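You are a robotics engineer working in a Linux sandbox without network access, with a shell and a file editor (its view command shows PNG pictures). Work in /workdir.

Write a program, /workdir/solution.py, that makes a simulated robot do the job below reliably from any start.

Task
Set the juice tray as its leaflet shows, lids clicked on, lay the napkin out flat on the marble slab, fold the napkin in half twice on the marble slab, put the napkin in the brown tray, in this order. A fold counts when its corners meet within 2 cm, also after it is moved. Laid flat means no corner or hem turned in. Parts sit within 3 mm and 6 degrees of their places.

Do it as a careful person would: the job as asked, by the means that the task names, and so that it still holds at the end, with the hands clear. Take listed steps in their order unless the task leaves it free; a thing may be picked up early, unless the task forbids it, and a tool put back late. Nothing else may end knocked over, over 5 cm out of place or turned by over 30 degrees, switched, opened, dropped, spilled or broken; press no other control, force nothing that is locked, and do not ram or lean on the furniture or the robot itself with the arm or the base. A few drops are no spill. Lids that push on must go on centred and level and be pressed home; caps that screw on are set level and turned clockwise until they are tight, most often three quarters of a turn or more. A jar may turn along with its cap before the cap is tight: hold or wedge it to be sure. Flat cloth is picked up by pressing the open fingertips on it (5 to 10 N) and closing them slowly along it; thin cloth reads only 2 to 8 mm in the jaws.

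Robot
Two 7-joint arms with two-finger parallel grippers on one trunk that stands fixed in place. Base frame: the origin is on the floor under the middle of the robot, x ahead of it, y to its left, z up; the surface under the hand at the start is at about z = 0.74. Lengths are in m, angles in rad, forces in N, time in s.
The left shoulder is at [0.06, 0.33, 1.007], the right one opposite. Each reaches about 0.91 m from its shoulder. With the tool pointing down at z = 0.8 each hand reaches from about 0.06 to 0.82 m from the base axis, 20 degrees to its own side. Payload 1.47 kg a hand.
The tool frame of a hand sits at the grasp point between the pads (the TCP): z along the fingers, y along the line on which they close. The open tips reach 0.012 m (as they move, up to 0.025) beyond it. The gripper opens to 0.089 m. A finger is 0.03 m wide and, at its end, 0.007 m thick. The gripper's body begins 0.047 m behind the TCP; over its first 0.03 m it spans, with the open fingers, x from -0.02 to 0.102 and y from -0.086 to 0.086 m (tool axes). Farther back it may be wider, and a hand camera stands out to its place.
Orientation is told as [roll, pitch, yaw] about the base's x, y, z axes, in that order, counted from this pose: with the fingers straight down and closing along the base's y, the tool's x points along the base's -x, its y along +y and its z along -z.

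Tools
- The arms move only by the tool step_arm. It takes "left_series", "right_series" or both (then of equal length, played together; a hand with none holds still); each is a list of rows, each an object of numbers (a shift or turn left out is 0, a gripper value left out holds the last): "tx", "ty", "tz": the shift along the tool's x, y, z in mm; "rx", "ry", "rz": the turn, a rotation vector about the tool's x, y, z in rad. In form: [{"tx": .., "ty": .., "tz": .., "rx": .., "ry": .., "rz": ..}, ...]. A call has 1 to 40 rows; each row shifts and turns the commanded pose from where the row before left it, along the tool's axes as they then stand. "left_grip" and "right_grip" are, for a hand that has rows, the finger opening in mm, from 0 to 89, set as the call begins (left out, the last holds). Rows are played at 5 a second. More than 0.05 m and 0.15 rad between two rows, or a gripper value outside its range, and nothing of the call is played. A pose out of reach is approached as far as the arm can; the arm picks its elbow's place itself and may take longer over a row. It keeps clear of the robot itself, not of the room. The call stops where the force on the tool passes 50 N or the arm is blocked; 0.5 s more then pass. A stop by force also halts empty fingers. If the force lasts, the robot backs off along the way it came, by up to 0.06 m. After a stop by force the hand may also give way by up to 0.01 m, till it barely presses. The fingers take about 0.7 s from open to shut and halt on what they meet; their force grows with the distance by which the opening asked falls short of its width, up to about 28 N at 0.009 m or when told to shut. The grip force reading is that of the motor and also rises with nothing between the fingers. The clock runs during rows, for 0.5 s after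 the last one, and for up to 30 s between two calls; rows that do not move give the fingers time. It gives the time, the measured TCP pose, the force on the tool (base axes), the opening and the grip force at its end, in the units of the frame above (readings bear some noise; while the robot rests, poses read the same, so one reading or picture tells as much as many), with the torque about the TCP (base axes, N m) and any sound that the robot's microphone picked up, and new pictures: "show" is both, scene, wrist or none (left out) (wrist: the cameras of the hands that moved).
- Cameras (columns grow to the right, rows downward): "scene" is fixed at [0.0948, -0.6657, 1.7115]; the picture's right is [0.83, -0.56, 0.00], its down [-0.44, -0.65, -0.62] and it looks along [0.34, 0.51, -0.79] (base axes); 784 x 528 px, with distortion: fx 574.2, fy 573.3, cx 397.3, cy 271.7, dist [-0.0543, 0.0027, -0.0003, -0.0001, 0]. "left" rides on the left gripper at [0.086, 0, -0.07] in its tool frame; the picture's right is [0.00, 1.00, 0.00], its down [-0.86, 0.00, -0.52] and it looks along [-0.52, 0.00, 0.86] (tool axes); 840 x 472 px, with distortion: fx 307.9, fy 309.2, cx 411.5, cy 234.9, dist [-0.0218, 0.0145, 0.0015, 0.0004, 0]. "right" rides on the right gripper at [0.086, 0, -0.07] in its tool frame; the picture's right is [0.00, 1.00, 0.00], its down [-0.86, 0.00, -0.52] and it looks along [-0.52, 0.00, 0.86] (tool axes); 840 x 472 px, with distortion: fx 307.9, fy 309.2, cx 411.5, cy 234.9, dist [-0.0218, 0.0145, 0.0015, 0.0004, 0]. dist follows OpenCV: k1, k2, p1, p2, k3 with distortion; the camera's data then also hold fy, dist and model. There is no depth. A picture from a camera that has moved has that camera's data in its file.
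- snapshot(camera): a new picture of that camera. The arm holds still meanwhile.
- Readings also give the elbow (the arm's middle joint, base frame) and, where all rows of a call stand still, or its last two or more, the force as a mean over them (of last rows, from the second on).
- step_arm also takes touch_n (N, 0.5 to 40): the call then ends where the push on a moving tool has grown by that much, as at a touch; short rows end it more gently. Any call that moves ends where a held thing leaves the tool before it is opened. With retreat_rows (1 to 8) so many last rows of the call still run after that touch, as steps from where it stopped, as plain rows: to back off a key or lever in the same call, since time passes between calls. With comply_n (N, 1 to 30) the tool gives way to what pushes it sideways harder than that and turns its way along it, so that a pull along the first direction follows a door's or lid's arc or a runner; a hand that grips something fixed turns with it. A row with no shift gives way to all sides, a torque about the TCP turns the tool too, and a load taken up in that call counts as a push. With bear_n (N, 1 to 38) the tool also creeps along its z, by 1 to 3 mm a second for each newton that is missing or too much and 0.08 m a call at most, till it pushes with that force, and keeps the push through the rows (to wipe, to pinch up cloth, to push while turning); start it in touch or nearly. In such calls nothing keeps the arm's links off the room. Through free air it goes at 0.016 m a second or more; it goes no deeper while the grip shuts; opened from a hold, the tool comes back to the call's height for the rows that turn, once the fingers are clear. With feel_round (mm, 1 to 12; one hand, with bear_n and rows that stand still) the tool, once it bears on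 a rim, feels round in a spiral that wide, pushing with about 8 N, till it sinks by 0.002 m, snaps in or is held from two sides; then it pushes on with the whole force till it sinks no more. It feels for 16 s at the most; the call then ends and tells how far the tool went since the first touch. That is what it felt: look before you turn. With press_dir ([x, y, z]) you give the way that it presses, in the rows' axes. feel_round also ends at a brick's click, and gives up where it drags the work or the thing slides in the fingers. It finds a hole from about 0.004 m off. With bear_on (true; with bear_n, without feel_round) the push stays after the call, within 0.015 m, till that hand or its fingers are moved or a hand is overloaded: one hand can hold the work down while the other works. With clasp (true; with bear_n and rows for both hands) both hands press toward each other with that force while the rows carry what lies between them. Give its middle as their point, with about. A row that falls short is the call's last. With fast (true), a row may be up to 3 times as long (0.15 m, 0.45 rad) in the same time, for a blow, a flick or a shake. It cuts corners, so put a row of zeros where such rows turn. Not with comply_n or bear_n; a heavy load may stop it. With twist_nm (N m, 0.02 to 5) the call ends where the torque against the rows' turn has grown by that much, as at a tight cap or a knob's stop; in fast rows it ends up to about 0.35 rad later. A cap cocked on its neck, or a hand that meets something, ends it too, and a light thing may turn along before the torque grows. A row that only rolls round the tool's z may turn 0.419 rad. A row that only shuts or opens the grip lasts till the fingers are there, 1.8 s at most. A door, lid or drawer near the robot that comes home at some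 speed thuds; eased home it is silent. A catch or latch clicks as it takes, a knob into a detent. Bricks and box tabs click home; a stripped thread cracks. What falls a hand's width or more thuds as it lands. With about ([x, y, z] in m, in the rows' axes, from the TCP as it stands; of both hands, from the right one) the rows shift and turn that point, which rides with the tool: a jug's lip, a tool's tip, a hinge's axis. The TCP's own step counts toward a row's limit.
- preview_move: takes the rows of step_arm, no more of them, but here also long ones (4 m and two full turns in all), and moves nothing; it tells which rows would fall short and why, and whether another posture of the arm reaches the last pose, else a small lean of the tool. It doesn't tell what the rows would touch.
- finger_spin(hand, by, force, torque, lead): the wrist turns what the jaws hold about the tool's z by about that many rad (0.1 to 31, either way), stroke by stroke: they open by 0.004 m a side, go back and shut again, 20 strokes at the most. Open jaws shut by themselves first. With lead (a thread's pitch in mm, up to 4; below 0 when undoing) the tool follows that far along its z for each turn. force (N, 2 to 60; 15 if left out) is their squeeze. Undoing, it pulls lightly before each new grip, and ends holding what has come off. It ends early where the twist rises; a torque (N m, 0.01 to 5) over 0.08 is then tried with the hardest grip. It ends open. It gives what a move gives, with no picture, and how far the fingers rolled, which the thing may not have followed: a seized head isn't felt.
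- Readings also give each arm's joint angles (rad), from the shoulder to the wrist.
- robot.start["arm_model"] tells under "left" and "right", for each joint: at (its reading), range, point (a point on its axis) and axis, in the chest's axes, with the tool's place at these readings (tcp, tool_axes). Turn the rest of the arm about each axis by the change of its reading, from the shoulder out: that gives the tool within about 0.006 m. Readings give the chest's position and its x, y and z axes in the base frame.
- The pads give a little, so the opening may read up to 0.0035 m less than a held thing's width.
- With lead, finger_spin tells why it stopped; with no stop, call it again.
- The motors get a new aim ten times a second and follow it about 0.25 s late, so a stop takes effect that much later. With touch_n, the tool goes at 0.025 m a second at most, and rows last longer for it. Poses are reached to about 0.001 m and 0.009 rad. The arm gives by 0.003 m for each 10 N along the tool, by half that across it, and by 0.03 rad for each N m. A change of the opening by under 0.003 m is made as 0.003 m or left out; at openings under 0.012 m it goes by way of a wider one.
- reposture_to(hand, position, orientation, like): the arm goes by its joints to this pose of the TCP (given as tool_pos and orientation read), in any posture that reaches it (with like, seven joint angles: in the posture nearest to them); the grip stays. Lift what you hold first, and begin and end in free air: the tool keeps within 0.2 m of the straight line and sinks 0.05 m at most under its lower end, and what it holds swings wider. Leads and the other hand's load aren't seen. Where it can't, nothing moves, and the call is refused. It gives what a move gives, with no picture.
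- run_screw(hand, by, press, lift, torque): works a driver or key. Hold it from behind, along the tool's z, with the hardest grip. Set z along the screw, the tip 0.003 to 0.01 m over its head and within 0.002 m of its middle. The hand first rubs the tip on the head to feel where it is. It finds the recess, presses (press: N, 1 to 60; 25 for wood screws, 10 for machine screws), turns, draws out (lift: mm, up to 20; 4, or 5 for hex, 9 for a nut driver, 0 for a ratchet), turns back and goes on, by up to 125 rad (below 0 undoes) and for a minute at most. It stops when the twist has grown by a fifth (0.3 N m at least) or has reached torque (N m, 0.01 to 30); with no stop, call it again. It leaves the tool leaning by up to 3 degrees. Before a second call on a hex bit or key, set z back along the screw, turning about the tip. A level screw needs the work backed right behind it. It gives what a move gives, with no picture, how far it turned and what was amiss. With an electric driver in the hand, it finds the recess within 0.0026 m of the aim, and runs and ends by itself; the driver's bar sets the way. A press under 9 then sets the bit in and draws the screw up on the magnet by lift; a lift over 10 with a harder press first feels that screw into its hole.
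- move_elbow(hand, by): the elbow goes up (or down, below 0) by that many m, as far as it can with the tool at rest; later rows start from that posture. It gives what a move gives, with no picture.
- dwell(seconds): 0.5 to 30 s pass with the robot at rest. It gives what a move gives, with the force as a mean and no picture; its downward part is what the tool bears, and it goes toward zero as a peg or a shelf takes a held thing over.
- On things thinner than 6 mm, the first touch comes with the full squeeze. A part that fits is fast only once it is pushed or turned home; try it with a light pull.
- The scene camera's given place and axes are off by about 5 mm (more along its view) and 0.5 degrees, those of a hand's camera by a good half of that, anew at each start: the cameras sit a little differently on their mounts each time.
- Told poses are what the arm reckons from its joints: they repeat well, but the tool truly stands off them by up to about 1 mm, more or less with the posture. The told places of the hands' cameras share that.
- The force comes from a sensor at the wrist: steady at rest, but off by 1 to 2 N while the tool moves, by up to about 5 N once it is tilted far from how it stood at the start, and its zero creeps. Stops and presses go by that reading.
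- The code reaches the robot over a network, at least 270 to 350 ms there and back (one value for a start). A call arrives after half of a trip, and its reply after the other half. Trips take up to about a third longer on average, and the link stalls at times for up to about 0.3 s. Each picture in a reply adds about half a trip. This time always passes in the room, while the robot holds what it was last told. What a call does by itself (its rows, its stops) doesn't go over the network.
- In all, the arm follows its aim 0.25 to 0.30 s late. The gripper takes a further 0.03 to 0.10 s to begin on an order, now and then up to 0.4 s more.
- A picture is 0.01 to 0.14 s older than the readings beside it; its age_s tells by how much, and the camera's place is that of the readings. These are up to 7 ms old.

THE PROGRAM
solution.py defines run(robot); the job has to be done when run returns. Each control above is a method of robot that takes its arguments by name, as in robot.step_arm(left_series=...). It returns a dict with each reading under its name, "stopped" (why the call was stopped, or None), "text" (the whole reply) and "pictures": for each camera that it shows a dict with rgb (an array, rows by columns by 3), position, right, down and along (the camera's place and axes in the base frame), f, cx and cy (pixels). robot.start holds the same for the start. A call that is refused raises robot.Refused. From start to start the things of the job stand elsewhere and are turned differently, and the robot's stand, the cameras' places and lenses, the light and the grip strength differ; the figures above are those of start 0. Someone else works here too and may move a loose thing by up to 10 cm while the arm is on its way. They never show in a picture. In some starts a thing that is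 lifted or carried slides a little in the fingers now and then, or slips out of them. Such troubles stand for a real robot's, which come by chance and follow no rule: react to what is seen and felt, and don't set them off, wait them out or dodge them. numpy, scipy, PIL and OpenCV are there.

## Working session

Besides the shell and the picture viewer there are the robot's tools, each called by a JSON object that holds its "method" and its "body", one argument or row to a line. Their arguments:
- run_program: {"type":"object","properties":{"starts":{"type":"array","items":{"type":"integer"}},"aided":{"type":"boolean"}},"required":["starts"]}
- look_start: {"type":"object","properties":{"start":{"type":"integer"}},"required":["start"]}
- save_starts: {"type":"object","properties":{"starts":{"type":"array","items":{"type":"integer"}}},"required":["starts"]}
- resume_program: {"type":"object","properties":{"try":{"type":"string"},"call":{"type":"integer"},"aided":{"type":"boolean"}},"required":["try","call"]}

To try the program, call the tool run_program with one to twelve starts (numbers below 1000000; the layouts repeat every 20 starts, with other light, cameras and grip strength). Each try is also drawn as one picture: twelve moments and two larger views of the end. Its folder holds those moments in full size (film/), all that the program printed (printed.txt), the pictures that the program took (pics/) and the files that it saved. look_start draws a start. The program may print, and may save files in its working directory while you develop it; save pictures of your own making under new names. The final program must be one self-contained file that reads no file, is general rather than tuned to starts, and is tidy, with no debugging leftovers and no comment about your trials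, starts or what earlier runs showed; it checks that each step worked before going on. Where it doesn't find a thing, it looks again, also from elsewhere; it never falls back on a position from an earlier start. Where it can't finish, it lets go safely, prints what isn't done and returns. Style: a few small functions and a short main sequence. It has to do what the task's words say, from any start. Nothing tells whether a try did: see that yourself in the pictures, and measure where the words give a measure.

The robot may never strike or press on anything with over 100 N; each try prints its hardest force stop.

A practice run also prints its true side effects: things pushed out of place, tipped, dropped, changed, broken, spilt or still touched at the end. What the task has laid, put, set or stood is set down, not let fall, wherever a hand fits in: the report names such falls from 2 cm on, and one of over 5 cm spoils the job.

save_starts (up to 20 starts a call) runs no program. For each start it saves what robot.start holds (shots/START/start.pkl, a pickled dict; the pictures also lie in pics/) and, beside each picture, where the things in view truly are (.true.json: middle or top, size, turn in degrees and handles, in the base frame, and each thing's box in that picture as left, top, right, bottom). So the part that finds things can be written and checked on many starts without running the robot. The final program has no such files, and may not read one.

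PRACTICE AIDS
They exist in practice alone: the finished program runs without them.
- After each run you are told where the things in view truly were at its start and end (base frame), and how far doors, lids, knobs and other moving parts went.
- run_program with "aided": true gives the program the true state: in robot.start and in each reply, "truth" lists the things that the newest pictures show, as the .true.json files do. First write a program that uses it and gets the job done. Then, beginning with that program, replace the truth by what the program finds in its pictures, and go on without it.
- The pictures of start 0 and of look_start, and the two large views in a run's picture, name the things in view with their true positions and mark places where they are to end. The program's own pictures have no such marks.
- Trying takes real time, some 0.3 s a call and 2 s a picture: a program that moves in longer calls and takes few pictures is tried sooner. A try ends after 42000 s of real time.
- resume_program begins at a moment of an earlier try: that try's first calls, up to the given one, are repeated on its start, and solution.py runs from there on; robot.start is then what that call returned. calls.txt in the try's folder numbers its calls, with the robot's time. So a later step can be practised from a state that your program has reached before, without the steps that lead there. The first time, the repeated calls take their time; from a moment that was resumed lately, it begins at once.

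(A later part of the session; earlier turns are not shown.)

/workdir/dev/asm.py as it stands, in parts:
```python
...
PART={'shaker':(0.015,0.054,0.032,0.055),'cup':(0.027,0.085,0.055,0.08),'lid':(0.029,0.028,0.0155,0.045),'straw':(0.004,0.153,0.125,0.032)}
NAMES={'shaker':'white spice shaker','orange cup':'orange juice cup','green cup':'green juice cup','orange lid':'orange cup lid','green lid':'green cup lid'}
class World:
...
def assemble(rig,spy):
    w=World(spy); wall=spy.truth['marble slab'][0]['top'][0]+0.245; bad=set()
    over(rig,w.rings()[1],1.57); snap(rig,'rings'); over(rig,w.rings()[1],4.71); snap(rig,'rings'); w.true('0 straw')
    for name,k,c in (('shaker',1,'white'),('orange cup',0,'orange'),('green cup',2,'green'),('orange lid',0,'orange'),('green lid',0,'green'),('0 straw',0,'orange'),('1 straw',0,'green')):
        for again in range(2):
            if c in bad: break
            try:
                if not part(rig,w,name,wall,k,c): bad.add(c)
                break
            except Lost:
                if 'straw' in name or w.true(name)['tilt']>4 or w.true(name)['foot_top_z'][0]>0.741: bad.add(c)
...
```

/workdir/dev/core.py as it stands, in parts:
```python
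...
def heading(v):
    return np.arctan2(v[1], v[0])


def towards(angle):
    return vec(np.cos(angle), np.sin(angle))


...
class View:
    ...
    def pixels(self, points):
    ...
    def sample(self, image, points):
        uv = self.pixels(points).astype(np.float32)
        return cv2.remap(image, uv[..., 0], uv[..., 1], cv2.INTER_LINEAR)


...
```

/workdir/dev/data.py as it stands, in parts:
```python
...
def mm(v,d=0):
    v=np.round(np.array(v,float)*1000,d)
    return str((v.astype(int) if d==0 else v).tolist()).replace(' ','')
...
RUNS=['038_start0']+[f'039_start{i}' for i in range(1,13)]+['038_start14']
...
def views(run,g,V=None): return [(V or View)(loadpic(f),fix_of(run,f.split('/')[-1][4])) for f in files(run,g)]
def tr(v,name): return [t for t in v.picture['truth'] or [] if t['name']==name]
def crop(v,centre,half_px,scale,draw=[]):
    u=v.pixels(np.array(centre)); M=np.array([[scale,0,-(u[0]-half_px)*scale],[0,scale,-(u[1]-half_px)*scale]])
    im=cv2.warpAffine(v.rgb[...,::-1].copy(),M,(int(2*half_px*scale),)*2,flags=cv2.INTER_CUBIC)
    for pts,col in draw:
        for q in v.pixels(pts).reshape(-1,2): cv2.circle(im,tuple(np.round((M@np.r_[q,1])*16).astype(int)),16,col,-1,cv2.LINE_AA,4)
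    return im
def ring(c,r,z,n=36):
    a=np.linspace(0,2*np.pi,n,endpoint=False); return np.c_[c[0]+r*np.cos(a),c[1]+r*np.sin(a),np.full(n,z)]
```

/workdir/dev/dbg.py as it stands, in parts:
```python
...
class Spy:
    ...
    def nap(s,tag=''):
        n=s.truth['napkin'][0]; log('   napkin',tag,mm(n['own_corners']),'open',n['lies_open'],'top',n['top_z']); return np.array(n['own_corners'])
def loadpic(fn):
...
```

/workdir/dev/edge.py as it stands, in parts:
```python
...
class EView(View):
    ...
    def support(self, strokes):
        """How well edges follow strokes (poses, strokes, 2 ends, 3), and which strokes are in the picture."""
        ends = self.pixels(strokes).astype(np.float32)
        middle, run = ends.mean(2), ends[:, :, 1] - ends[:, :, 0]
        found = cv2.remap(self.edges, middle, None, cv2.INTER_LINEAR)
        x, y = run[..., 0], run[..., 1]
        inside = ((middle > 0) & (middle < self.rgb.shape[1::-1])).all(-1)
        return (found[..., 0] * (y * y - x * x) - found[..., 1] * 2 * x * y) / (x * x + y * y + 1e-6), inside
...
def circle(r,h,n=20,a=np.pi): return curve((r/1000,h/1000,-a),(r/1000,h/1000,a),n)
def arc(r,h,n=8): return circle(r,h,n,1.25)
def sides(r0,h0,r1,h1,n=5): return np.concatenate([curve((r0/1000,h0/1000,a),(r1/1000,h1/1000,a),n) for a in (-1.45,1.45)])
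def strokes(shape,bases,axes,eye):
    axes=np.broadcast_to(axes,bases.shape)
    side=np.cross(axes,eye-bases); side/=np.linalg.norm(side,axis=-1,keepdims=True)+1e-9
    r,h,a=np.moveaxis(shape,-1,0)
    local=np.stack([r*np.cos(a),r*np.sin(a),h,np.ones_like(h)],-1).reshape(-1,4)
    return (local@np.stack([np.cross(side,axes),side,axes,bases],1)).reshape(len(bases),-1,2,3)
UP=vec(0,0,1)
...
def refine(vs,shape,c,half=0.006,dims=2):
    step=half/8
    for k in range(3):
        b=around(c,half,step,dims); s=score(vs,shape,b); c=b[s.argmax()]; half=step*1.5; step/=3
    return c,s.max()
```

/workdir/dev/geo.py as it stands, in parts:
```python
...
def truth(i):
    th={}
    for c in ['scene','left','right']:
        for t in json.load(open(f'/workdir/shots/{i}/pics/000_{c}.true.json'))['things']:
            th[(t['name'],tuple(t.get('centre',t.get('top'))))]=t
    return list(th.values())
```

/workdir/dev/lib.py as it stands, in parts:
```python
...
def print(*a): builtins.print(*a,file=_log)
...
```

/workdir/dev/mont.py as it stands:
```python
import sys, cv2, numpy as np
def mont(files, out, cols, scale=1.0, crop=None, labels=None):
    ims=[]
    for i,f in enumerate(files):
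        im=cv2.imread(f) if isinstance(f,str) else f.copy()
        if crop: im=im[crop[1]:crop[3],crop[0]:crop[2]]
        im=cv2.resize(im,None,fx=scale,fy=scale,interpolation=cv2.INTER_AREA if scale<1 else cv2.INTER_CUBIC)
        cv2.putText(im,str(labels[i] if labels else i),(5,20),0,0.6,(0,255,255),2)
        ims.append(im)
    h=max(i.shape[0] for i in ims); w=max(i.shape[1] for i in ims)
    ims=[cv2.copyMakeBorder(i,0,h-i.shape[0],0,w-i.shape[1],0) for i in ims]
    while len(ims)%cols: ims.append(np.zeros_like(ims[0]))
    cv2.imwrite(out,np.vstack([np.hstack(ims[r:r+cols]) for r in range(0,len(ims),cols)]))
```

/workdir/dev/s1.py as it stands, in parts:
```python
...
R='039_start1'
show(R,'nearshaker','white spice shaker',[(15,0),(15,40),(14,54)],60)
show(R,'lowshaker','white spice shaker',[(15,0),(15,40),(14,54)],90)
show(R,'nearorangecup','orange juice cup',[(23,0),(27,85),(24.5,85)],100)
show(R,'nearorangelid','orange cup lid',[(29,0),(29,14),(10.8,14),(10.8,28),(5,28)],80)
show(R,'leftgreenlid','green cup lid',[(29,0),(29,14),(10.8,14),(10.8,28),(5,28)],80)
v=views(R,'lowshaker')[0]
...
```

```bash
cd /workdir/dev; cat >> edge.py <<'E'
SH={'cup':np.r_[circle(27,85),circle(23.5,85),arc(22.5,0),sides(23,10,26.5,75)],
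'lid':np.r_[circle(29,14,24),arc(29,6),circle(11,28,14),arc(11,14,6),circle(4.75,26,10)],
'shaker':np.r_[circle(10,54,16),arc(14.5,41),arc(15,49),arc(14.5,0),sides(14.5,5,14.5,38,4)]}
N={'cup':'juice cup','lid':'cup lid','shaker':'spice shaker'}
E
cat > s4.py <<'E'
from edge import *
for run in ['039_start2','039_start5','039_start6','039_start12','039_start10']:
    vs=views(run,'',EView)[:22]
    for name in ['green lid','orange lid']:
        col,kind=name.split(); o=''
        for v in vs:
            t=tr(v,col+' '+N[kind])
            if not t or t[0]['foot_top_z'][0]>0.741: continue
            c=at(t[0]['centre'],0.74); p,s=refine([v],SH[kind],c,0.008)
            d=c-v.origin
            if s>0.42 and np.linalg.norm(d[:2])<0.8*-d[2]: o+=f" {v.picture['name'].split('/')[1][1:3]}:y{heading(-v.axes[:2,2]):.1f}h{-d[2]:.2f}"+mm((p-c)[:2],1)
        print(run,name,o)
    o=''
    for v in views(run,'low',EView):
        nm=v.picture['name'].split('low')[1]
        kind=[k for k in SH if nm.endswith(k)]
        if not kind: continue
        kind=kind[0]; t=tr(v,(nm[:-len(kind)] or 'white')+' '+N[kind])[0]; c=at(t['centre'],t['foot_top_z'][0])
        p,s=refine([v],SH[kind],c,0.006,3)
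        told=np.array([v.picture[k] for k in('right','down','along')]).T; T=np.array([[0,1,0],[-0.8559,0,-0.5172],[-0.5172,0,0.8559]]).T
        R=told@T.T; tcp=v.picture['position']-R@vec(0.086,0,-0.07)
        o+=f" {kind} seen{mm(R.T@(p-tcp),1)} true{mm(R.T@(c-tcp),0)} {s:.2f}"
    print('   ',o)
E
time python s4.py
```

```text
039_start2 green lid  04:y1.6h0.41[-3.1,-0.9] 05:y1.6h0.41[-2.0,-2.8] 06:y-1.6h0.41[-1.1,-3.6] 07:y-1.6h0.41[-3.1,-1.0] 08:y-1.6h0.27[-0.4,0.4] 09:y1.6h0.27[0.9,-1.1] 13:y2.4h0.27[0.3,-0.3] 16:y2.9h0.19[-0.9,0.0] 17:y2.9h0.27[-1.1,-0.7] 18:y-3.1h0.27[-3.3,-0.6] 19:y-3.1h0.19[-4.1,0.1] 22:y-1.7h0.27[-2.6,-3.0]
039_start2 orange lid  05:y1.6h0.41[-2.1,-1.9] 06:y-1.6h0.41[-1.7,-2.7] 13:y2.4h0.27[0.0,0.8] 16:y2.9h0.19[-1.1,1.4] 17:y2.9h0.27[-1.1,0.9] 18:y-3.1h0.27[-3.0,0.9] 22:y-1.7h0.27[-2.6,-1.6]
     shaker seen[0.6,0.1,55.9] true[-1,2,57] 0.57 cup seen[-0.4,-0.0,81.2] true[-1,3,79] 0.66 cup seen[-0.6,-0.4,83.3] true[2,0,80] 0.66 lid seen[-0.5,0.3,44.3] true[-1,-1,40] 0.63 lid seen[-1.0,0.0,44.8] true[-2,1,41] 0.59
039_start5 green lid  05:y1.6h0.41[-2.8,4.1] 06:y-1.6h0.41[0.7,3.8] 11:y2.7h0.16[-1.6,3.8]
039_start5 orange lid  04:y1.6h0.41[-3.3,3.6] 07:y-1.6h0.41[-0.4,2.8] 08:y-1.6h0.27[-3.0,3.1] 14:y1.8h0.26[-2.1,2.9] 17:y-0.0h0.27[-1.4,4.8] 22:y1.7h0.26[-1.4,4.3]
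     shaker seen[3.0,0.3,51.9] true[-3,-2,58] 0.61 cup seen[3.8,0.6,76.6] true[2,3,81] 0.69 cup seen[2.5,0.1,75.1] true[1,3,79] 0.58 lid seen[1.5,0.3,36.8] true[-3,1,40] 0.56 lid seen[0.4,0.6,37.7] true[-4,-1,40] 0.57
039_start6 green lid  05:y1.6h0.39[6.3,0.6] 06:y-1.6h0.39[2.7,-2.3] 10:y2.6h0.25[3.7,-0.2] 22:y3.0h0.25[4.0,6.9]
039_start6 orange lid  05:y1.6h0.39[4.0,-2.6] 06:y-1.6h0.39[0.1,-4.8] 07:y-1.6h0.39[3.4,2.9] 08:y-1.6h0.25[7.1,0.1] 09:y1.6h0.25[7.6,-4.4] 17:y2.9h0.25[3.2,0.1] 22:y3.0h0.25[0.8,1.4]
     shaker seen[-3.8,1.0,64.8] true[-5,-2,57] 0.46 cup seen[3.9,1.5,85.4] true[-1,-2,81] 0.37 cup seen[0.3,1.4,87.5] true[-2,-2,81] 0.47 lid seen[-0.6,0.3,47.6] true[-2,-2,40] 0.30 lid seen[3.8,-0.1,46.2] true[2,4,40] 0.25
039_start12 green lid  05:y1.6h0.40[3.7,-1.0] 06:y-1.6h0.40[2.8,-2.1] 07:y-1.6h0.40[4.1,-0.3] 09:y1.6h0.26[4.3,-1.4] 10:y-2.1h0.26[2.0,-2.3] 17:y0.7h0.26[4.1,-0.7] 22:y2.1h0.26[2.6,0.6]
039_start12 orange lid  04:y1.6h0.40[4.2,-1.0] 05:y1.6h0.40[3.4,-2.2] 07:y-1.6h0.40[3.8,-1.7] 08:y-1.6h0.26[4.9,-2.1] 09:y1.6h0.26[4.3,-2.7] 14:y0.8h0.26[3.4,-0.2] 17:y0.7h0.26[4.1,-2.0] 22:y2.1h0.26[2.2,-0.7]
     shaker seen[1.1,0.5,57.9] true[-2,0,57] 0.58 cup seen[0.4,0.5,81.5] true[-1,-2,80] 0.72 cup seen[-1.9,0.3,81.1] true[-2,0,79] 0.54 lid seen[-0.4,0.4,42.4] true[1,-2,40] 0.52 lid seen[-0.5,0.3,43.1] true[0,3,40] 0.65
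039_start10 green lid  05:y1.6h0.41[0.9,0.8] 06:y-1.6h0.41[1.0,0.0] 08:y-1.6h0.27[1.2,1.1] 09:y1.6h0.27[1.9,0.9] 17:y0.1h0.27[1.0,0.2]
039_start10 orange lid  04:y1.6h0.41[0.7,1.4] 05:y1.6h0.41[1.1,0.6] 06:y-1.6h0.41[1.7,0.1] 07:y-1.6h0.41[1.3,1.6] 08:y-1.6h0.27[1.6,1.0]
     shaker seen[1.5,0.0,56.8] true[-1,0,58] 0.50 cup seen[-0.7,0.2,80.8] true[-2,1,81] 0.66 cup seen[1.2,-0.1,79.3] true[-1,1,79] 0.65 lid seen[0.4,-0.1,40.7] true[0,-2,40] 0.50 lid seen[-1.0,0.1,41.0] true[1,1,41] 0.55
real	0m9.112s
user	0m8.781s
sys	0m0.506s
```

```bash
cd /workdir/dev; cat > s5.py <<'E'
from edge import *
from mont import mont
good=[r for r in RUNS if r[:3]=='039' and r[-2:] not in('t6',)]
def fitshape(I,cs,extra=None,half=0.005):
    for it in range(4):
        shape=np.concatenate([f(r,h) for f,r,h in cs]+([extra] if extra is not None else []))
        for i in I: i[2],s=refine([i[0]],shape,i[1],half); i.append(s)
        new=[]
        for f,r,h in cs:
            g=[(r+a,h+b) for a in np.arange(-1,1.01,0.25) for b in np.arange(-3,3.01,0.5)]
            sh=np.concatenate([f(*q) for q in g]); acc=0
            for v,_,c,*_ in I: acc=acc+v.support(strokes(sh,c[None],UP,v.origin).reshape(len(g),-1,2,3))[0].mean(1)
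            k=acc.argmax(); new.append((f,*g[k],acc[k]/len(I)))
        cs=[n[:3] for n in new]
    print([(f.__name__,float(r),float(h),round(float(s),2)) for f,r,h,s in new], np.round([i[-1] for i in I],2)); return cs
def rings(v):
    t=[t for t in tr(v,'brown tray') if 'centre' in t][0]; a=np.radians(t['yaw']+90); c=np.array(t['centre'][:2])
    return [c+d*towards(a)-0.1025*towards(a+np.pi/2) for d in (-0.067,0,0.067)]
I=[];J=[]
for run in good:
    for v in views(run,'rings',EView):
        r=rings(v); I+=[[v,at(r[0],0.746),None],[v,at(r[2],0.746),None]]; J.append([v,at(r[1],0.746),None])
fitshape(I,[(circle,29,12),(circle,25,12)]); fitshape(J,[(circle,20,12),(circle,16.5,12)])
print('spacing',mm([np.linalg.norm(I[k][2]-I[k+1][2])/2 for k in range(0,len(I),2)],1))
S=[]
for run in good:
    for v in views(run,'over0straw',EView)+views(run,'near0straw',EView):
        for t in tr(v,'steel straw'): S.append([v,at(t['centre'],0.748),None])
fitshape(S,[(circle,4,145),(circle,3,145),(circle,8,37),(circle,5,37)],sides(4,50,4,135,6))
ims=[]
for k in (0,6,10): ims.append(crop(J[k][0],J[k][2],150,2,[(ring(I[2*k][2],r,0.758,16),(255,0,255)) for r in (0.029,0.025)]))
for k in (0,9,30): ims.append(crop(S[k][0],S[k][2]+vec(0,0,0.08),130,300/130,[(ring(S[k][2],r,z,10),(255,0,255)) for r,z in ((0.004,0.893),(0.008,0.785))]))
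mont(ims,'m1.png',3,1.0)
E
time python s5.py
```

```text
[('circle', 29.0, 13.0, 0.83), ('circle', 24.5, 10.5, 0.74)] [0.82 0.82 0.84 0.85 0.72 0.7  0.75 0.75 0.84 0.79 0.84 0.81 0.79 0.77 0.78 0.78 0.77 0.69 0.78 0.78 0.75 0.76 0.79 0.8  0.81 0.8  0.82 0.81 0.82 0.83 0.82 0.84 0.75 0.79 0.75 0.76 0.77 0.77 0.76
 0.79 0.77 0.78 0.75 0.79]
[('circle', 20.0, 11.0, 0.74), ('circle', 16.0, 6.0, 0.77)] [0.83 0.85 0.65 0.72 0.79 0.81 0.74 0.74 0.78 0.8  0.74 0.76 0.77 0.75 0.8  0.8  0.71 0.69 0.7  0.7  0.75 0.78]
spacing [65.5,65.6,64.5,64.6,65.5,65.5,65.6,65.8,66.5,66.5,64.8,64.8,65.4,65.4,65.4,65.4,65.4,65.6,65.5,65.6,65.0,65.0]
[('circle', 3.0, 145.0, 0.93), ('circle', 3.0, 145.0, 0.93), ('circle', 6.0, 37.5, 0.38), ('circle', 6.0, 37.5, 0.38)] [0.63 0.5  0.64 0.43 0.79 0.67 0.59 0.67 0.7  0.65 0.68 0.59 0.61 0.54 0.76 0.65 0.74 0.59 0.93 0.58 0.74 0.65 0.59 0.71 0.72 0.64 0.55 0.68 0.74 0.55 0.73 0.54 0.63 0.44 0.63 0.48 0.68 0.65 0.7
 0.67 0.77 0.67 0.59 0.71]
real	0m5.902s
user	0m5.942s
sys	0m0.138s
```

View /workdir/dev/m1.png

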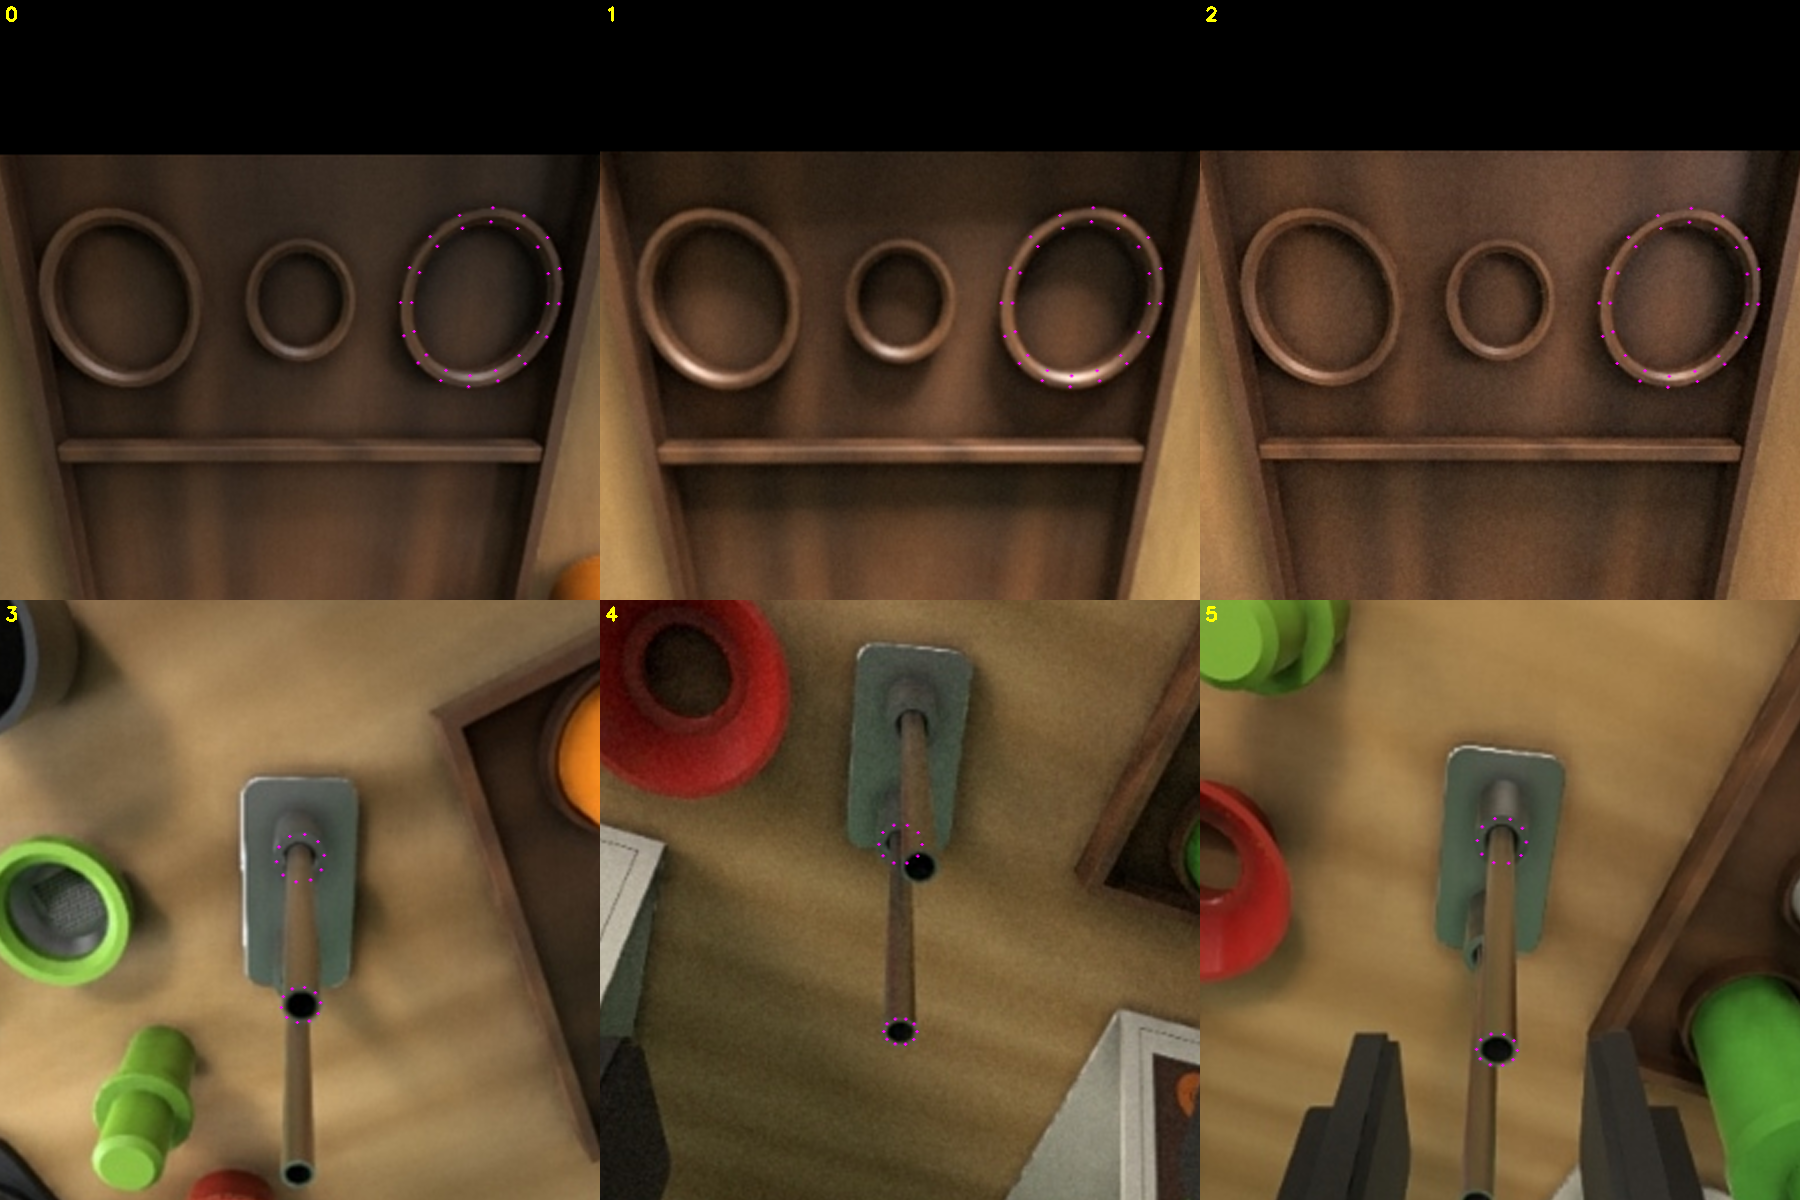

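```bash
cd /workdir/dev; cat >> edge.py <<'E'
SH['straw']=np.r_[circle(3,145,14),circle(4,145,6),sides(4,50,4,135,6),arc(4.5,37,4)]
SH['big']=np.r_[circle(29,13),circle(24.5,11)]
SH['small']=np.r_[circle(20,12,16),circle(16,8,16)]
Z={'cup':0.74,'lid':0.74,'shaker':0.74,'straw':0.748,'big':0.746,'small':0.746}
def maps(vs,kind,lo=(0.2,-0.65),hi=(0.76,0.2),step=0.002):
    X,Y=np.meshgrid(np.arange(lo[0],hi[0],step),np.arange(lo[1],hi[1],step),indexing='ij'); B=np.stack([X,Y,np.full_like(X,Z[kind])],-1).astype(np.float32)
    out=[]
    for v in vs:
        r=[v.support(strokes(SH[kind],b,UP,v.origin)) for b in B]
        out.append((np.array([e.mean(1) for e,i in r]),np.array([i.mean(1) for e,i in r])))
    return B,out
E
cat > s6.py <<'E'
from edge import *
import time
import sys
for run in sys.argv[1:]:
    vs=views(run,'survey',EView); T={}
    for v in vs:
        for t in v.picture['truth']:
            if 'centre' in t and t['name']!='napkin': T[t['name']+str(np.round(t['centre'][:2],2))]=t
    for kind in ['cup','lid','shaker','straw','big','small']:
        t0=time.time(); B,out=maps(vs,kind)
        tot=sum(ndimage.maximum_filter(e,3) for e,i in out)/np.maximum(sum(i for e,i in out),2)
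        pk=np.argwhere(tot==ndimage.maximum_filter(tot,15)); pk=sorted(pk,key=lambda p:-tot[tuple(p)]); o=''; got=[]
        for p in pk:
            b=B[tuple(p)]
            if any(np.linalg.norm(b-g)<0.02 for g in got): continue
            got.append(b)
            t=min(T.values(),key=lambda t:np.linalg.norm(b[:2]-t['centre'][:2])); d=np.linalg.norm(b[:2]-t['centre'][:2])
            o+=f" {tot[tuple(p)]:.2f} {''.join(w[:3] for w in t['name'].split()[::max(len(t['name'].split())-1,1)])}{d*1000:.0f}"
            if len(got)>3: break
        print(run,kind,o,f'{time.time()-t0:.0f}s',flush=True)
E
export OMP_NUM_THREADS=1 OPENBLAS_NUM_THREADS=1; (python s6.py 039_start1 039_start5 039_start7 > /tmp/a.txt &  python s6.py 038_start14 038_start0 039_start12 > /tmp/b.txt; wait); cat /tmp/a.txt /tmp/b.txt
```

```text
039_start1 cup  0.62 grecup1 0.59 oracup2 0.26 orasea171 0.26 oralid19 6s
039_start1 lid  0.60 oralid0 0.55 grelid1 0.33 stestr119 0.33 brotra123 6s
039_start1 shaker  0.50 whisha3 0.32 grepus3 0.26 brotra102 0.25 blabea12 5s
039_start1 straw  0.46 stestr2 0.44 stestr1 0.27 brotra242 0.26 stestr41 3s
039_start1 big  0.69 stestr117 0.67 brotra123 0.45 gresie6 0.45 orasea125 4s
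039_start1 small  0.65 brotra104 0.51 gresie5 0.38 grepus100 0.33 brotra111 4s
039_start5 cup  0.60 grecup6 0.60 oracup7 0.26 orasea166 0.24 grecup68 6s
039_start5 lid  0.56 oralid6 0.54 grelid3 0.35 brotra120 0.31 brotra118 7s
039_start5 shaker  0.49 whisha2 0.39 grepus2 0.29 grecup7 0.22 brotra227 5s
039_start5 straw  0.51 stestr1 0.48 stestr2 0.24 brotra249 0.24 stestr147 4s
039_start5 big  0.67 brotra120 0.64 brotra119 0.47 orasea126 0.44 gresie1 4s
039_start5 small  0.62 brotra100 0.53 gresie4 0.37 brotra112 0.37 grepus99 3s
039_start7 cup  0.54 oracup2 0.46 grecup1 0.21 redhop56 0.20 blabea5 6s
039_start7 lid  0.52 grelid1 0.51 oralid1 0.37 grelid96 0.34 brotra123 6s
039_start7 shaker  0.44 whisha3 0.32 grepus2 0.26 blabea14 0.24 brotra94 5s
039_start7 straw  0.43 stestr4 0.41 stestr2 0.23 stestr32 0.22 stestr60 4s
039_start7 big  0.69 grelid99 0.68 brotra118 0.45 gresie1 0.39 redhop116 4s
039_start7 small  0.56 brotra100 0.47 gresie2 0.36 redhop1 0.35 brotra115 3s
038_start14 cup  0.56 grecup4 0.49 oracup4 0.29 redbas159 0.24 blabea5 6s
038_start14 lid  0.42 grelid6 0.41 oralid3 0.32 whisha113 0.31 brotra127 6s
038_start14 shaker  0.41 whisha4 0.35 grepus6 0.30 brotra104 0.25 brotra112 5s
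038_start14 straw  0.44 stestr3 0.37 stestr3 0.26 lea200 0.24 whisha71 4s
038_start14 big  0.64 whisha115 0.61 brotra124 0.44 gresie4 0.43 grecup116 4s
038_start14 small  0.59 brotra106 0.56 gresie8 0.38 brotra111 0.32 grecup108 4s
038_start0 cup  0.60 grecup2 0.55 oracup2 0.25 blabea6 0.22 oralid88 6s
038_start0 lid  0.57 oralid0 0.55 grelid2 0.34 oralid94 0.28 brotra124 7s
038_start0 shaker  0.40 whisha0 0.33 grepus2 0.29 blabea13 0.23 gresie19 5s
038_start0 straw  0.48 stestr3 0.41 stestr1 0.29 grelid37 0.27 grecup359 4s
038_start0 big  0.66 oralid94 0.59 brotra119 0.44 gresie4 0.41 oralid7 4s
038_start0 small  0.58 brotra100 0.52 gresie1 0.35 oralid102 0.34 brotra113 3s
039_start12 cup  0.58 oracup4 0.57 grecup3 0.25 grecup263 0.22 oracup65 6s
039_start12 lid  0.59 oralid4 0.59 grelid3 0.35 stestr106 0.33 brotra125 6s
039_start12 shaker  0.37 whisha4 0.34 grepus4 0.27 brotra101 0.23 orasea3 5s
039_start12 straw  0.48 stestr3 0.41 stestr4 0.30 oracup90 0.25 brotra94 4s
039_start12 big  0.65 brotra123 0.62 stestr106 0.47 orasea120 0.44 grelid4 4s
039_start12 small  0.60 brotra103 0.45 gresie5 0.35 orasea114 0.33 grepus102 3s
```

```bash
cd /workdir/dev; cat geo.py | head -20; python - <<'E'
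from geo import *
import numpy as np
for i in range(20):
    th=truth(i); g=lambda n,k=None:[t for t in th if t['name']==n and (k is None or k in t)]
    s=g('marble slab')[0]; S=np.array(s['top'][:2]); o=f"{i} slab {s['top']} {s['size']} {s['yaw']}"
    t=g('brown tray','top')
    if t: o+=f" tray {np.round((np.array(t[0]['top'][:2])-S)*1000)} {t[0]['yaw']}"
    n=g('napkin')
    if n: o+=' nap '+str(np.round((np.array(n[0]['own_corners'])[:,:2]-S)*1000).astype(int).tolist()).replace(' ','')+str([round(c[2]*1000-740) for c in n[0]['own_corners']])
    print(o)
E
```

```text
import numpy as np, cv2, json, pickle
def project(pic,P):
    P=np.asarray(P,float); d=P-np.array(pic['position'])
    z=d@np.array(pic['along']); x=d@np.array(pic['right'])/z; y=d@np.array(pic['down'])/z
    k1,k2,p1,p2,k3=pic['dist']; r2=x*x+y*y; g=1+k1*r2+k2*r2**2+k3*r2**3
    u=(x*g+2*p1*x*y+p2*(r2+2*x*x))*pic['f']+pic['cx']; v=(y*g+p1*(r2+2*y*y)+2*p2*x*y)*pic['fy']+pic['cy']
    return np.stack([u,v],-1)
def ortho(pic,c,half,z,res=0.001):
    n=int(2*half/res); a=(half-np.arange(n)*res)
    X,Y=np.meshgrid(c[0]+a,c[1]+a,indexing='ij')
    uv=project(pic,np.stack([X,Y,np.full_like(X,z)],-1)).astype(np.float32)
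    return cv2.remap(pic['rgb'],uv[...,0],uv[...,1],cv2.INTER_LINEAR)
def load(path):
    p=json.load(open(path[:-4]+'.json')); p['rgb']=cv2.imread(path)[...,::-1].copy(); return p
def truth(i):
    th={}
    for c in ['scene','left','right']:
        for t in json.load(open(f'/workdir/shots/{i}/pics/000_{c}.true.json'))['things']:
            th[(t['name'],tuple(t.get('centre',t.get('top'))))]=t
    return list(th.values())
0 slab [0.465, 0.125, 0.74] [0.34, 0.33] -90.0 tray [  80. -310.] -90.0 nap [[320,82],[308,-11],[179,-90],[147,137]][4, 1, 1, 1]
1 slab [0.465, 0.275, 0.74] [0.34, 0.33] -90.0 tray [  80. -310.] -90.0 nap [[312,116],[340,53],[283,-106],[136,58]][6, 7, 1, 1]
2 slab [0.515, 0.275, 0.74] [0.34, 0.33] -90.0 tray [  80. -310.] -90.0 nap [[292,101],[290,19],[145,-93],[100,141]][14, 4, 24, 1]
3 slab [0.415, 0.225, 0.74] [0.34, 0.33] -90.0 tray [  80. -310.] -90.0 nap [[305,73],[357,20],[250,-119],[136,61]][28, 2, 36, 9]
4 slab [0.465, 0.225, 0.74] [0.34, 0.33] -90.0 tray [  80. -310.] -90.0 nap [[225,44],[242,-20],[115,-114],[93,88]][18, 1, 16, 21]
5 slab [0.465, 0.275, 0.74] [0.34, 0.33] -90.0 tray [  80. -310.] -90.0 nap [[270,97],[311,36],[191,-111],[93,92]][1, 1, 36, 1]
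6 slab [0.415, 0.225, 0.74] [0.34, 0.33] -90.0 tray [  80. -310.] -90.0 nap [[271,69],[245,-14],[116,-102],[101,120]][1, 1, 2, 1]
7 slab [0.365, 0.175, 0.74] [0.34, 0.33] -90.0 tray [  80. -310.] -90.0 nap [[228,79],[260,31],[191,-109],[26,54]][17, 1, 7, 1]
8 slab [0.465, 0.275, 0.74] [0.34, 0.33] -90.0 tray [  80. -310.] -90.0 nap [[240,140],[296,81],[240,-73],[66,73]][11, 1, 1, 1]
9 slab [0.465, 0.225, 0.74] [0.34, 0.33] -90.0 tray [  80. -310.] -90.0 nap [[311,89],[335,7],[255,-128],[128,36]][1, 1, 7, 2]
10 slab [0.515, 0.175, 0.74] [0.34, 0.33] -90.0 tray [  80. -310.] -90.0 nap [[310,92],[304,6],[118,-74],[165,159]][1, 2, 29, 1]
11 slab [0.465, 0.175, 0.74] [0.34, 0.33] -90.0 tray [  80. -310.] -90.0 nap [[270,87],[246,-12],[99,-64],[116,144]][2, 1, 44, 1]
12 slab [0.465, 0.225, 0.74] [0.34, 0.33] -90.0 tray [  50. -289.] -89.0 nap [[262,60],[243,-37],[120,-113],[96,114]][2, 1, 23, 1]
13 slab [0.465, 0.175, 0.74] [0.34, 0.33] -90.0 tray [  80. -310.] -90.0 nap [[291,86],[305,2],[202,-108],[97,75]][4, 7, 37, 1]
14 slab [0.365, 0.275, 0.74] [0.34, 0.33] -90.0 tray [  80. -310.] -90.0 nap [[283,76],[332,11],[250,-101],[104,56]][39, 1, 26, 1]
15 slab [0.515, 0.175, 0.74] [0.34, 0.33] -90.0 tray [  80. -310.] -90.0 nap [[360,102],[376,43],[231,-86],[178,113]][9, 14, 43, 1]
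16 slab [0.515, 0.225, 0.74] [0.34, 0.33] -90.0 tray [  80. -310.] -90.0 nap [[274,83],[266,-5],[177,-85],[83,90]][1, 4, 29, 1]
17 slab [0.415, 0.225, 0.74] [0.34, 0.33] -90.0 tray [  80. -310.] -90.0 nap [[241,53],[241,-31],[121,-107],[62,100]][7, 1, 46, 1]
18 slab [0.465, 0.225, 0.74] [0.34, 0.33] -90.0 tray [  80. -310.] -90.0 nap [[290,82],[316,9],[236,-116],[97,65]][24, 1, 6, 1]
19 slab [0.415, 0.225, 0.74] [0.34, 0.33] -90.0 tray [  80. -310.] -90.0 nap [[335,67],[338,11],[209,-109],[146,108]][3, 3, 39, 1]
```

```bash
cd /workdir/dev; cat > s7.py <<'E'
from edge import *
SKIN={'cup':np.r_[arc(25,40),circle(25.3,85,8),circle(22,70,8)],'lid':np.r_[circle(20,14,12),arc(11,21,4)],'shaker':np.r_[arc(14.5,15,4),arc(14.5,30,4)]}
def colour(v,kind,c):
    p=strokes(SKIN[kind],c[None],UP,v.origin)[0].mean(1)
    u=v.pixels(p)
    if not((u>0).all() and (u<(840,472)).all()): return None
    return np.median(v.sample(v.rgb,p[None])[0],0)
for run in RUNS:
    vs=views(run,'survey',EView); T={}
    for v in vs:
        for t in v.picture['truth']: T[t['name']]=t
    o=run[4:]
    for n,k in [('orange juice cup','cup'),('green juice cup','cup'),('orange cup lid','lid'),('green cup lid','lid'),('white spice shaker','shaker'),('green pusher','shaker'),('green froth sieve','lid')]:
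        c=[colour(v,k,at(T[n]['centre'],0.74)) for v in vs]; c=np.median([x for x in c if x is not None],0)
        o+=' '+n[:3]+k[0]+str(c.astype(int).tolist()).replace(' ','')
    print(o)
E
python s7.py
```

```text
start0 orac[119,64,20] grec[76,113,40] oral[132,67,18] grel[76,127,46] whis[129,112,82] gres[65,75,18] grel[62,72,36]
start1 orac[178,111,40] grec[96,131,53] oral[186,102,38] grel[69,126,53] whis[95,82,63] gres[67,70,40] grel[54,65,45]
start2 orac[220,112,32] grec[94,146,48] oral[128,66,20] grel[87,152,53] whis[150,123,87] gres[91,99,30] grel[60,73,43]
start3 orac[183,111,47] grec[81,117,47] oral[198,106,29] grel[58,107,41] whis[116,94,63] gres[67,79,22] grel[58,69,40]
start4 orac[183,96,58] grec[103,148,71] oral[234,121,35] grel[46,78,24] whis[168,146,114] gres[95,91,43] grel[52,75,31]
start5 orac[229,127,46] grec[102,142,61] oral[238,118,25] grel[54,88,32] whis[134,107,76] gres[72,80,21] grel[59,77,48]
start6 orac[175,103,31] grec[70,111,43] oral[205,102,31] grel[74,125,48] whis[119,94,69] gres[69,77,20] grel[73,87,43]
start7 orac[170,85,34] grec[77,96,43] oral[214,108,32] grel[94,155,68] whis[141,115,87] gres[97,99,42] grel[89,95,60]
start8 orac[196,121,42] grec[88,136,49] oral[221,114,40] grel[85,151,57] whis[110,94,70] gres[61,69,15] grel[46,66,33]
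start9 orac[194,108,22] grec[82,124,48] oral[161,83,27] grel[71,116,46] whis[125,104,72] gres[70,76,21] grel[70,81,46]
start10 orac[191,122,41] grec[90,146,63] oral[176,104,32] grel[51,106,42] whis[95,86,70] gres[65,68,34] grel[52,75,30]
start11 orac[159,90,29] grec[77,121,39] oral[168,82,23] grel[71,127,42] whis[125,109,82] gres[83,76,30] grel[68,73,40]
start12 orac[188,105,22] grec[75,132,45] oral[153,82,34] grel[62,114,49] whis[116,106,77] gres[67,78,27] grel[90,103,63]
start14 orac[183,91,30] grec[86,118,46] oral[253,166,75] grel[107,180,66] whis[127,107,75] gres[76,93,27] grel[56,75,41]
```

```bash
cd /workdir/dev; python - <<'E'
from geo import *
import numpy as np
allo={}
for i in range(20):
    th=truth(i); S=np.array([t for t in th if t['name']=='marble slab'][0]['top'][:2])
    for t in th:
        if 'centre' in t and 'size' in t and not any(k in t['name'] for k in('cup','shaker','straw','tray')): allo.setdefault(t['name'],[]).append((np.round((np.array(t['centre'][:2])-S)*1000).astype(int).tolist(),t['size'],t['foot_top_z'][1]))
for n,v in allo.items(): print(n,len(v),v[0],len({str(x[0]) for x in v}))
D={n:np.array(allo[n][0][0])/1000 for n in allo if any(k in n for k in('pulp','pusher','hopper','sieve'))}
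for i in range(20):
    th=truth(i); S=np.array([t for t in th if t['name']=='marble slab'][0]['top'][:2]); o=''
    for t in th:
        if any(k in t['name'] for k in('cup','shaker')):
            for n,d in D.items():
                e=np.linalg.norm(t['centre'][:2]-S-d)
                if e<0.11: o+=f" {t['name'][-6:]}-{n[-6:]}:{e*1000:.0f}"
    print(i,o,end=';')
E
cat > s8.py <<'E'
from edge import *
from mont import mont
ims=[]
for run,g in [('039_start1','p06'),('039_start1','p09'),('039_start1','p12')]:
    v=views(run,g)[0]; c=tr(v,'green pusher')[0]['centre']; ims.append(crop(v,c,90,2.5,[(ring(c,r,z,12),(255,0,255)) for r,z in((0.012,0.822),(0.02,0.79))]))
mont(ims,'m1.png',3)
E
python s8.py
```

```text
clear shot beaker 11 ([-110, -732], [0.054, 0.054, 0.055], 0.795) 1
clear juicing bowl 6 ([-85, -875], [0.166, 0.09, 0.055], 0.795) 1
black pulp beaker 18 ([-110, -647], [0.054, 0.054, 0.055], 0.795) 1
orange shaft seal 6 ([-10, -760], [0.029, 0.029, 0.013], 0.753) 1
green froth sieve 18 ([-25, -680], [0.056, 0.056, 0.025], 0.765) 1
white wiper cage 6 ([-95, -1030], [0.082, 0.082, 0.062], 0.802) 1
green pusher 14 ([55, -685], [0.04, 0.04, 0.082], 0.822) 1
red juicer base 1 ([100, -910], [0.26, 0.112, 0.13], 0.87) 1
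leaflet 6 ([339, -258], [0.42, 0.193, 0.265], 1.005) 6
red feed hopper 4 ([150, -700], [0.08, 0.08, 0.04], 0.78) 1
0  shaker-pusher:98 shaker-hopper:92 up lid-beaker:90;1  shaker-beaker:100;2  up lid-beaker:75;3  shaker-pusher:106;4  up lid-beaker:77;5  shaker- sieve:94 up lid-beaker:74;6  shaker-beaker:110 shaker- sieve:106 up lid-beaker:94;7  shaker-pusher:110 shaker-hopper:106;8  up lid-beaker:91 up lid- sieve:79;9 ;10 ;11 ;12  shaker-beaker:65;13  shaker-beaker:105 shaker- sieve:95 up lid-beaker:96;14  shaker-beaker:103;15  shaker-beaker:105 shaker- sieve:66 shaker-pusher:95;16  up lid-beaker:90;17  up lid-beaker:106;18  shaker-beaker:91;19 ;
```

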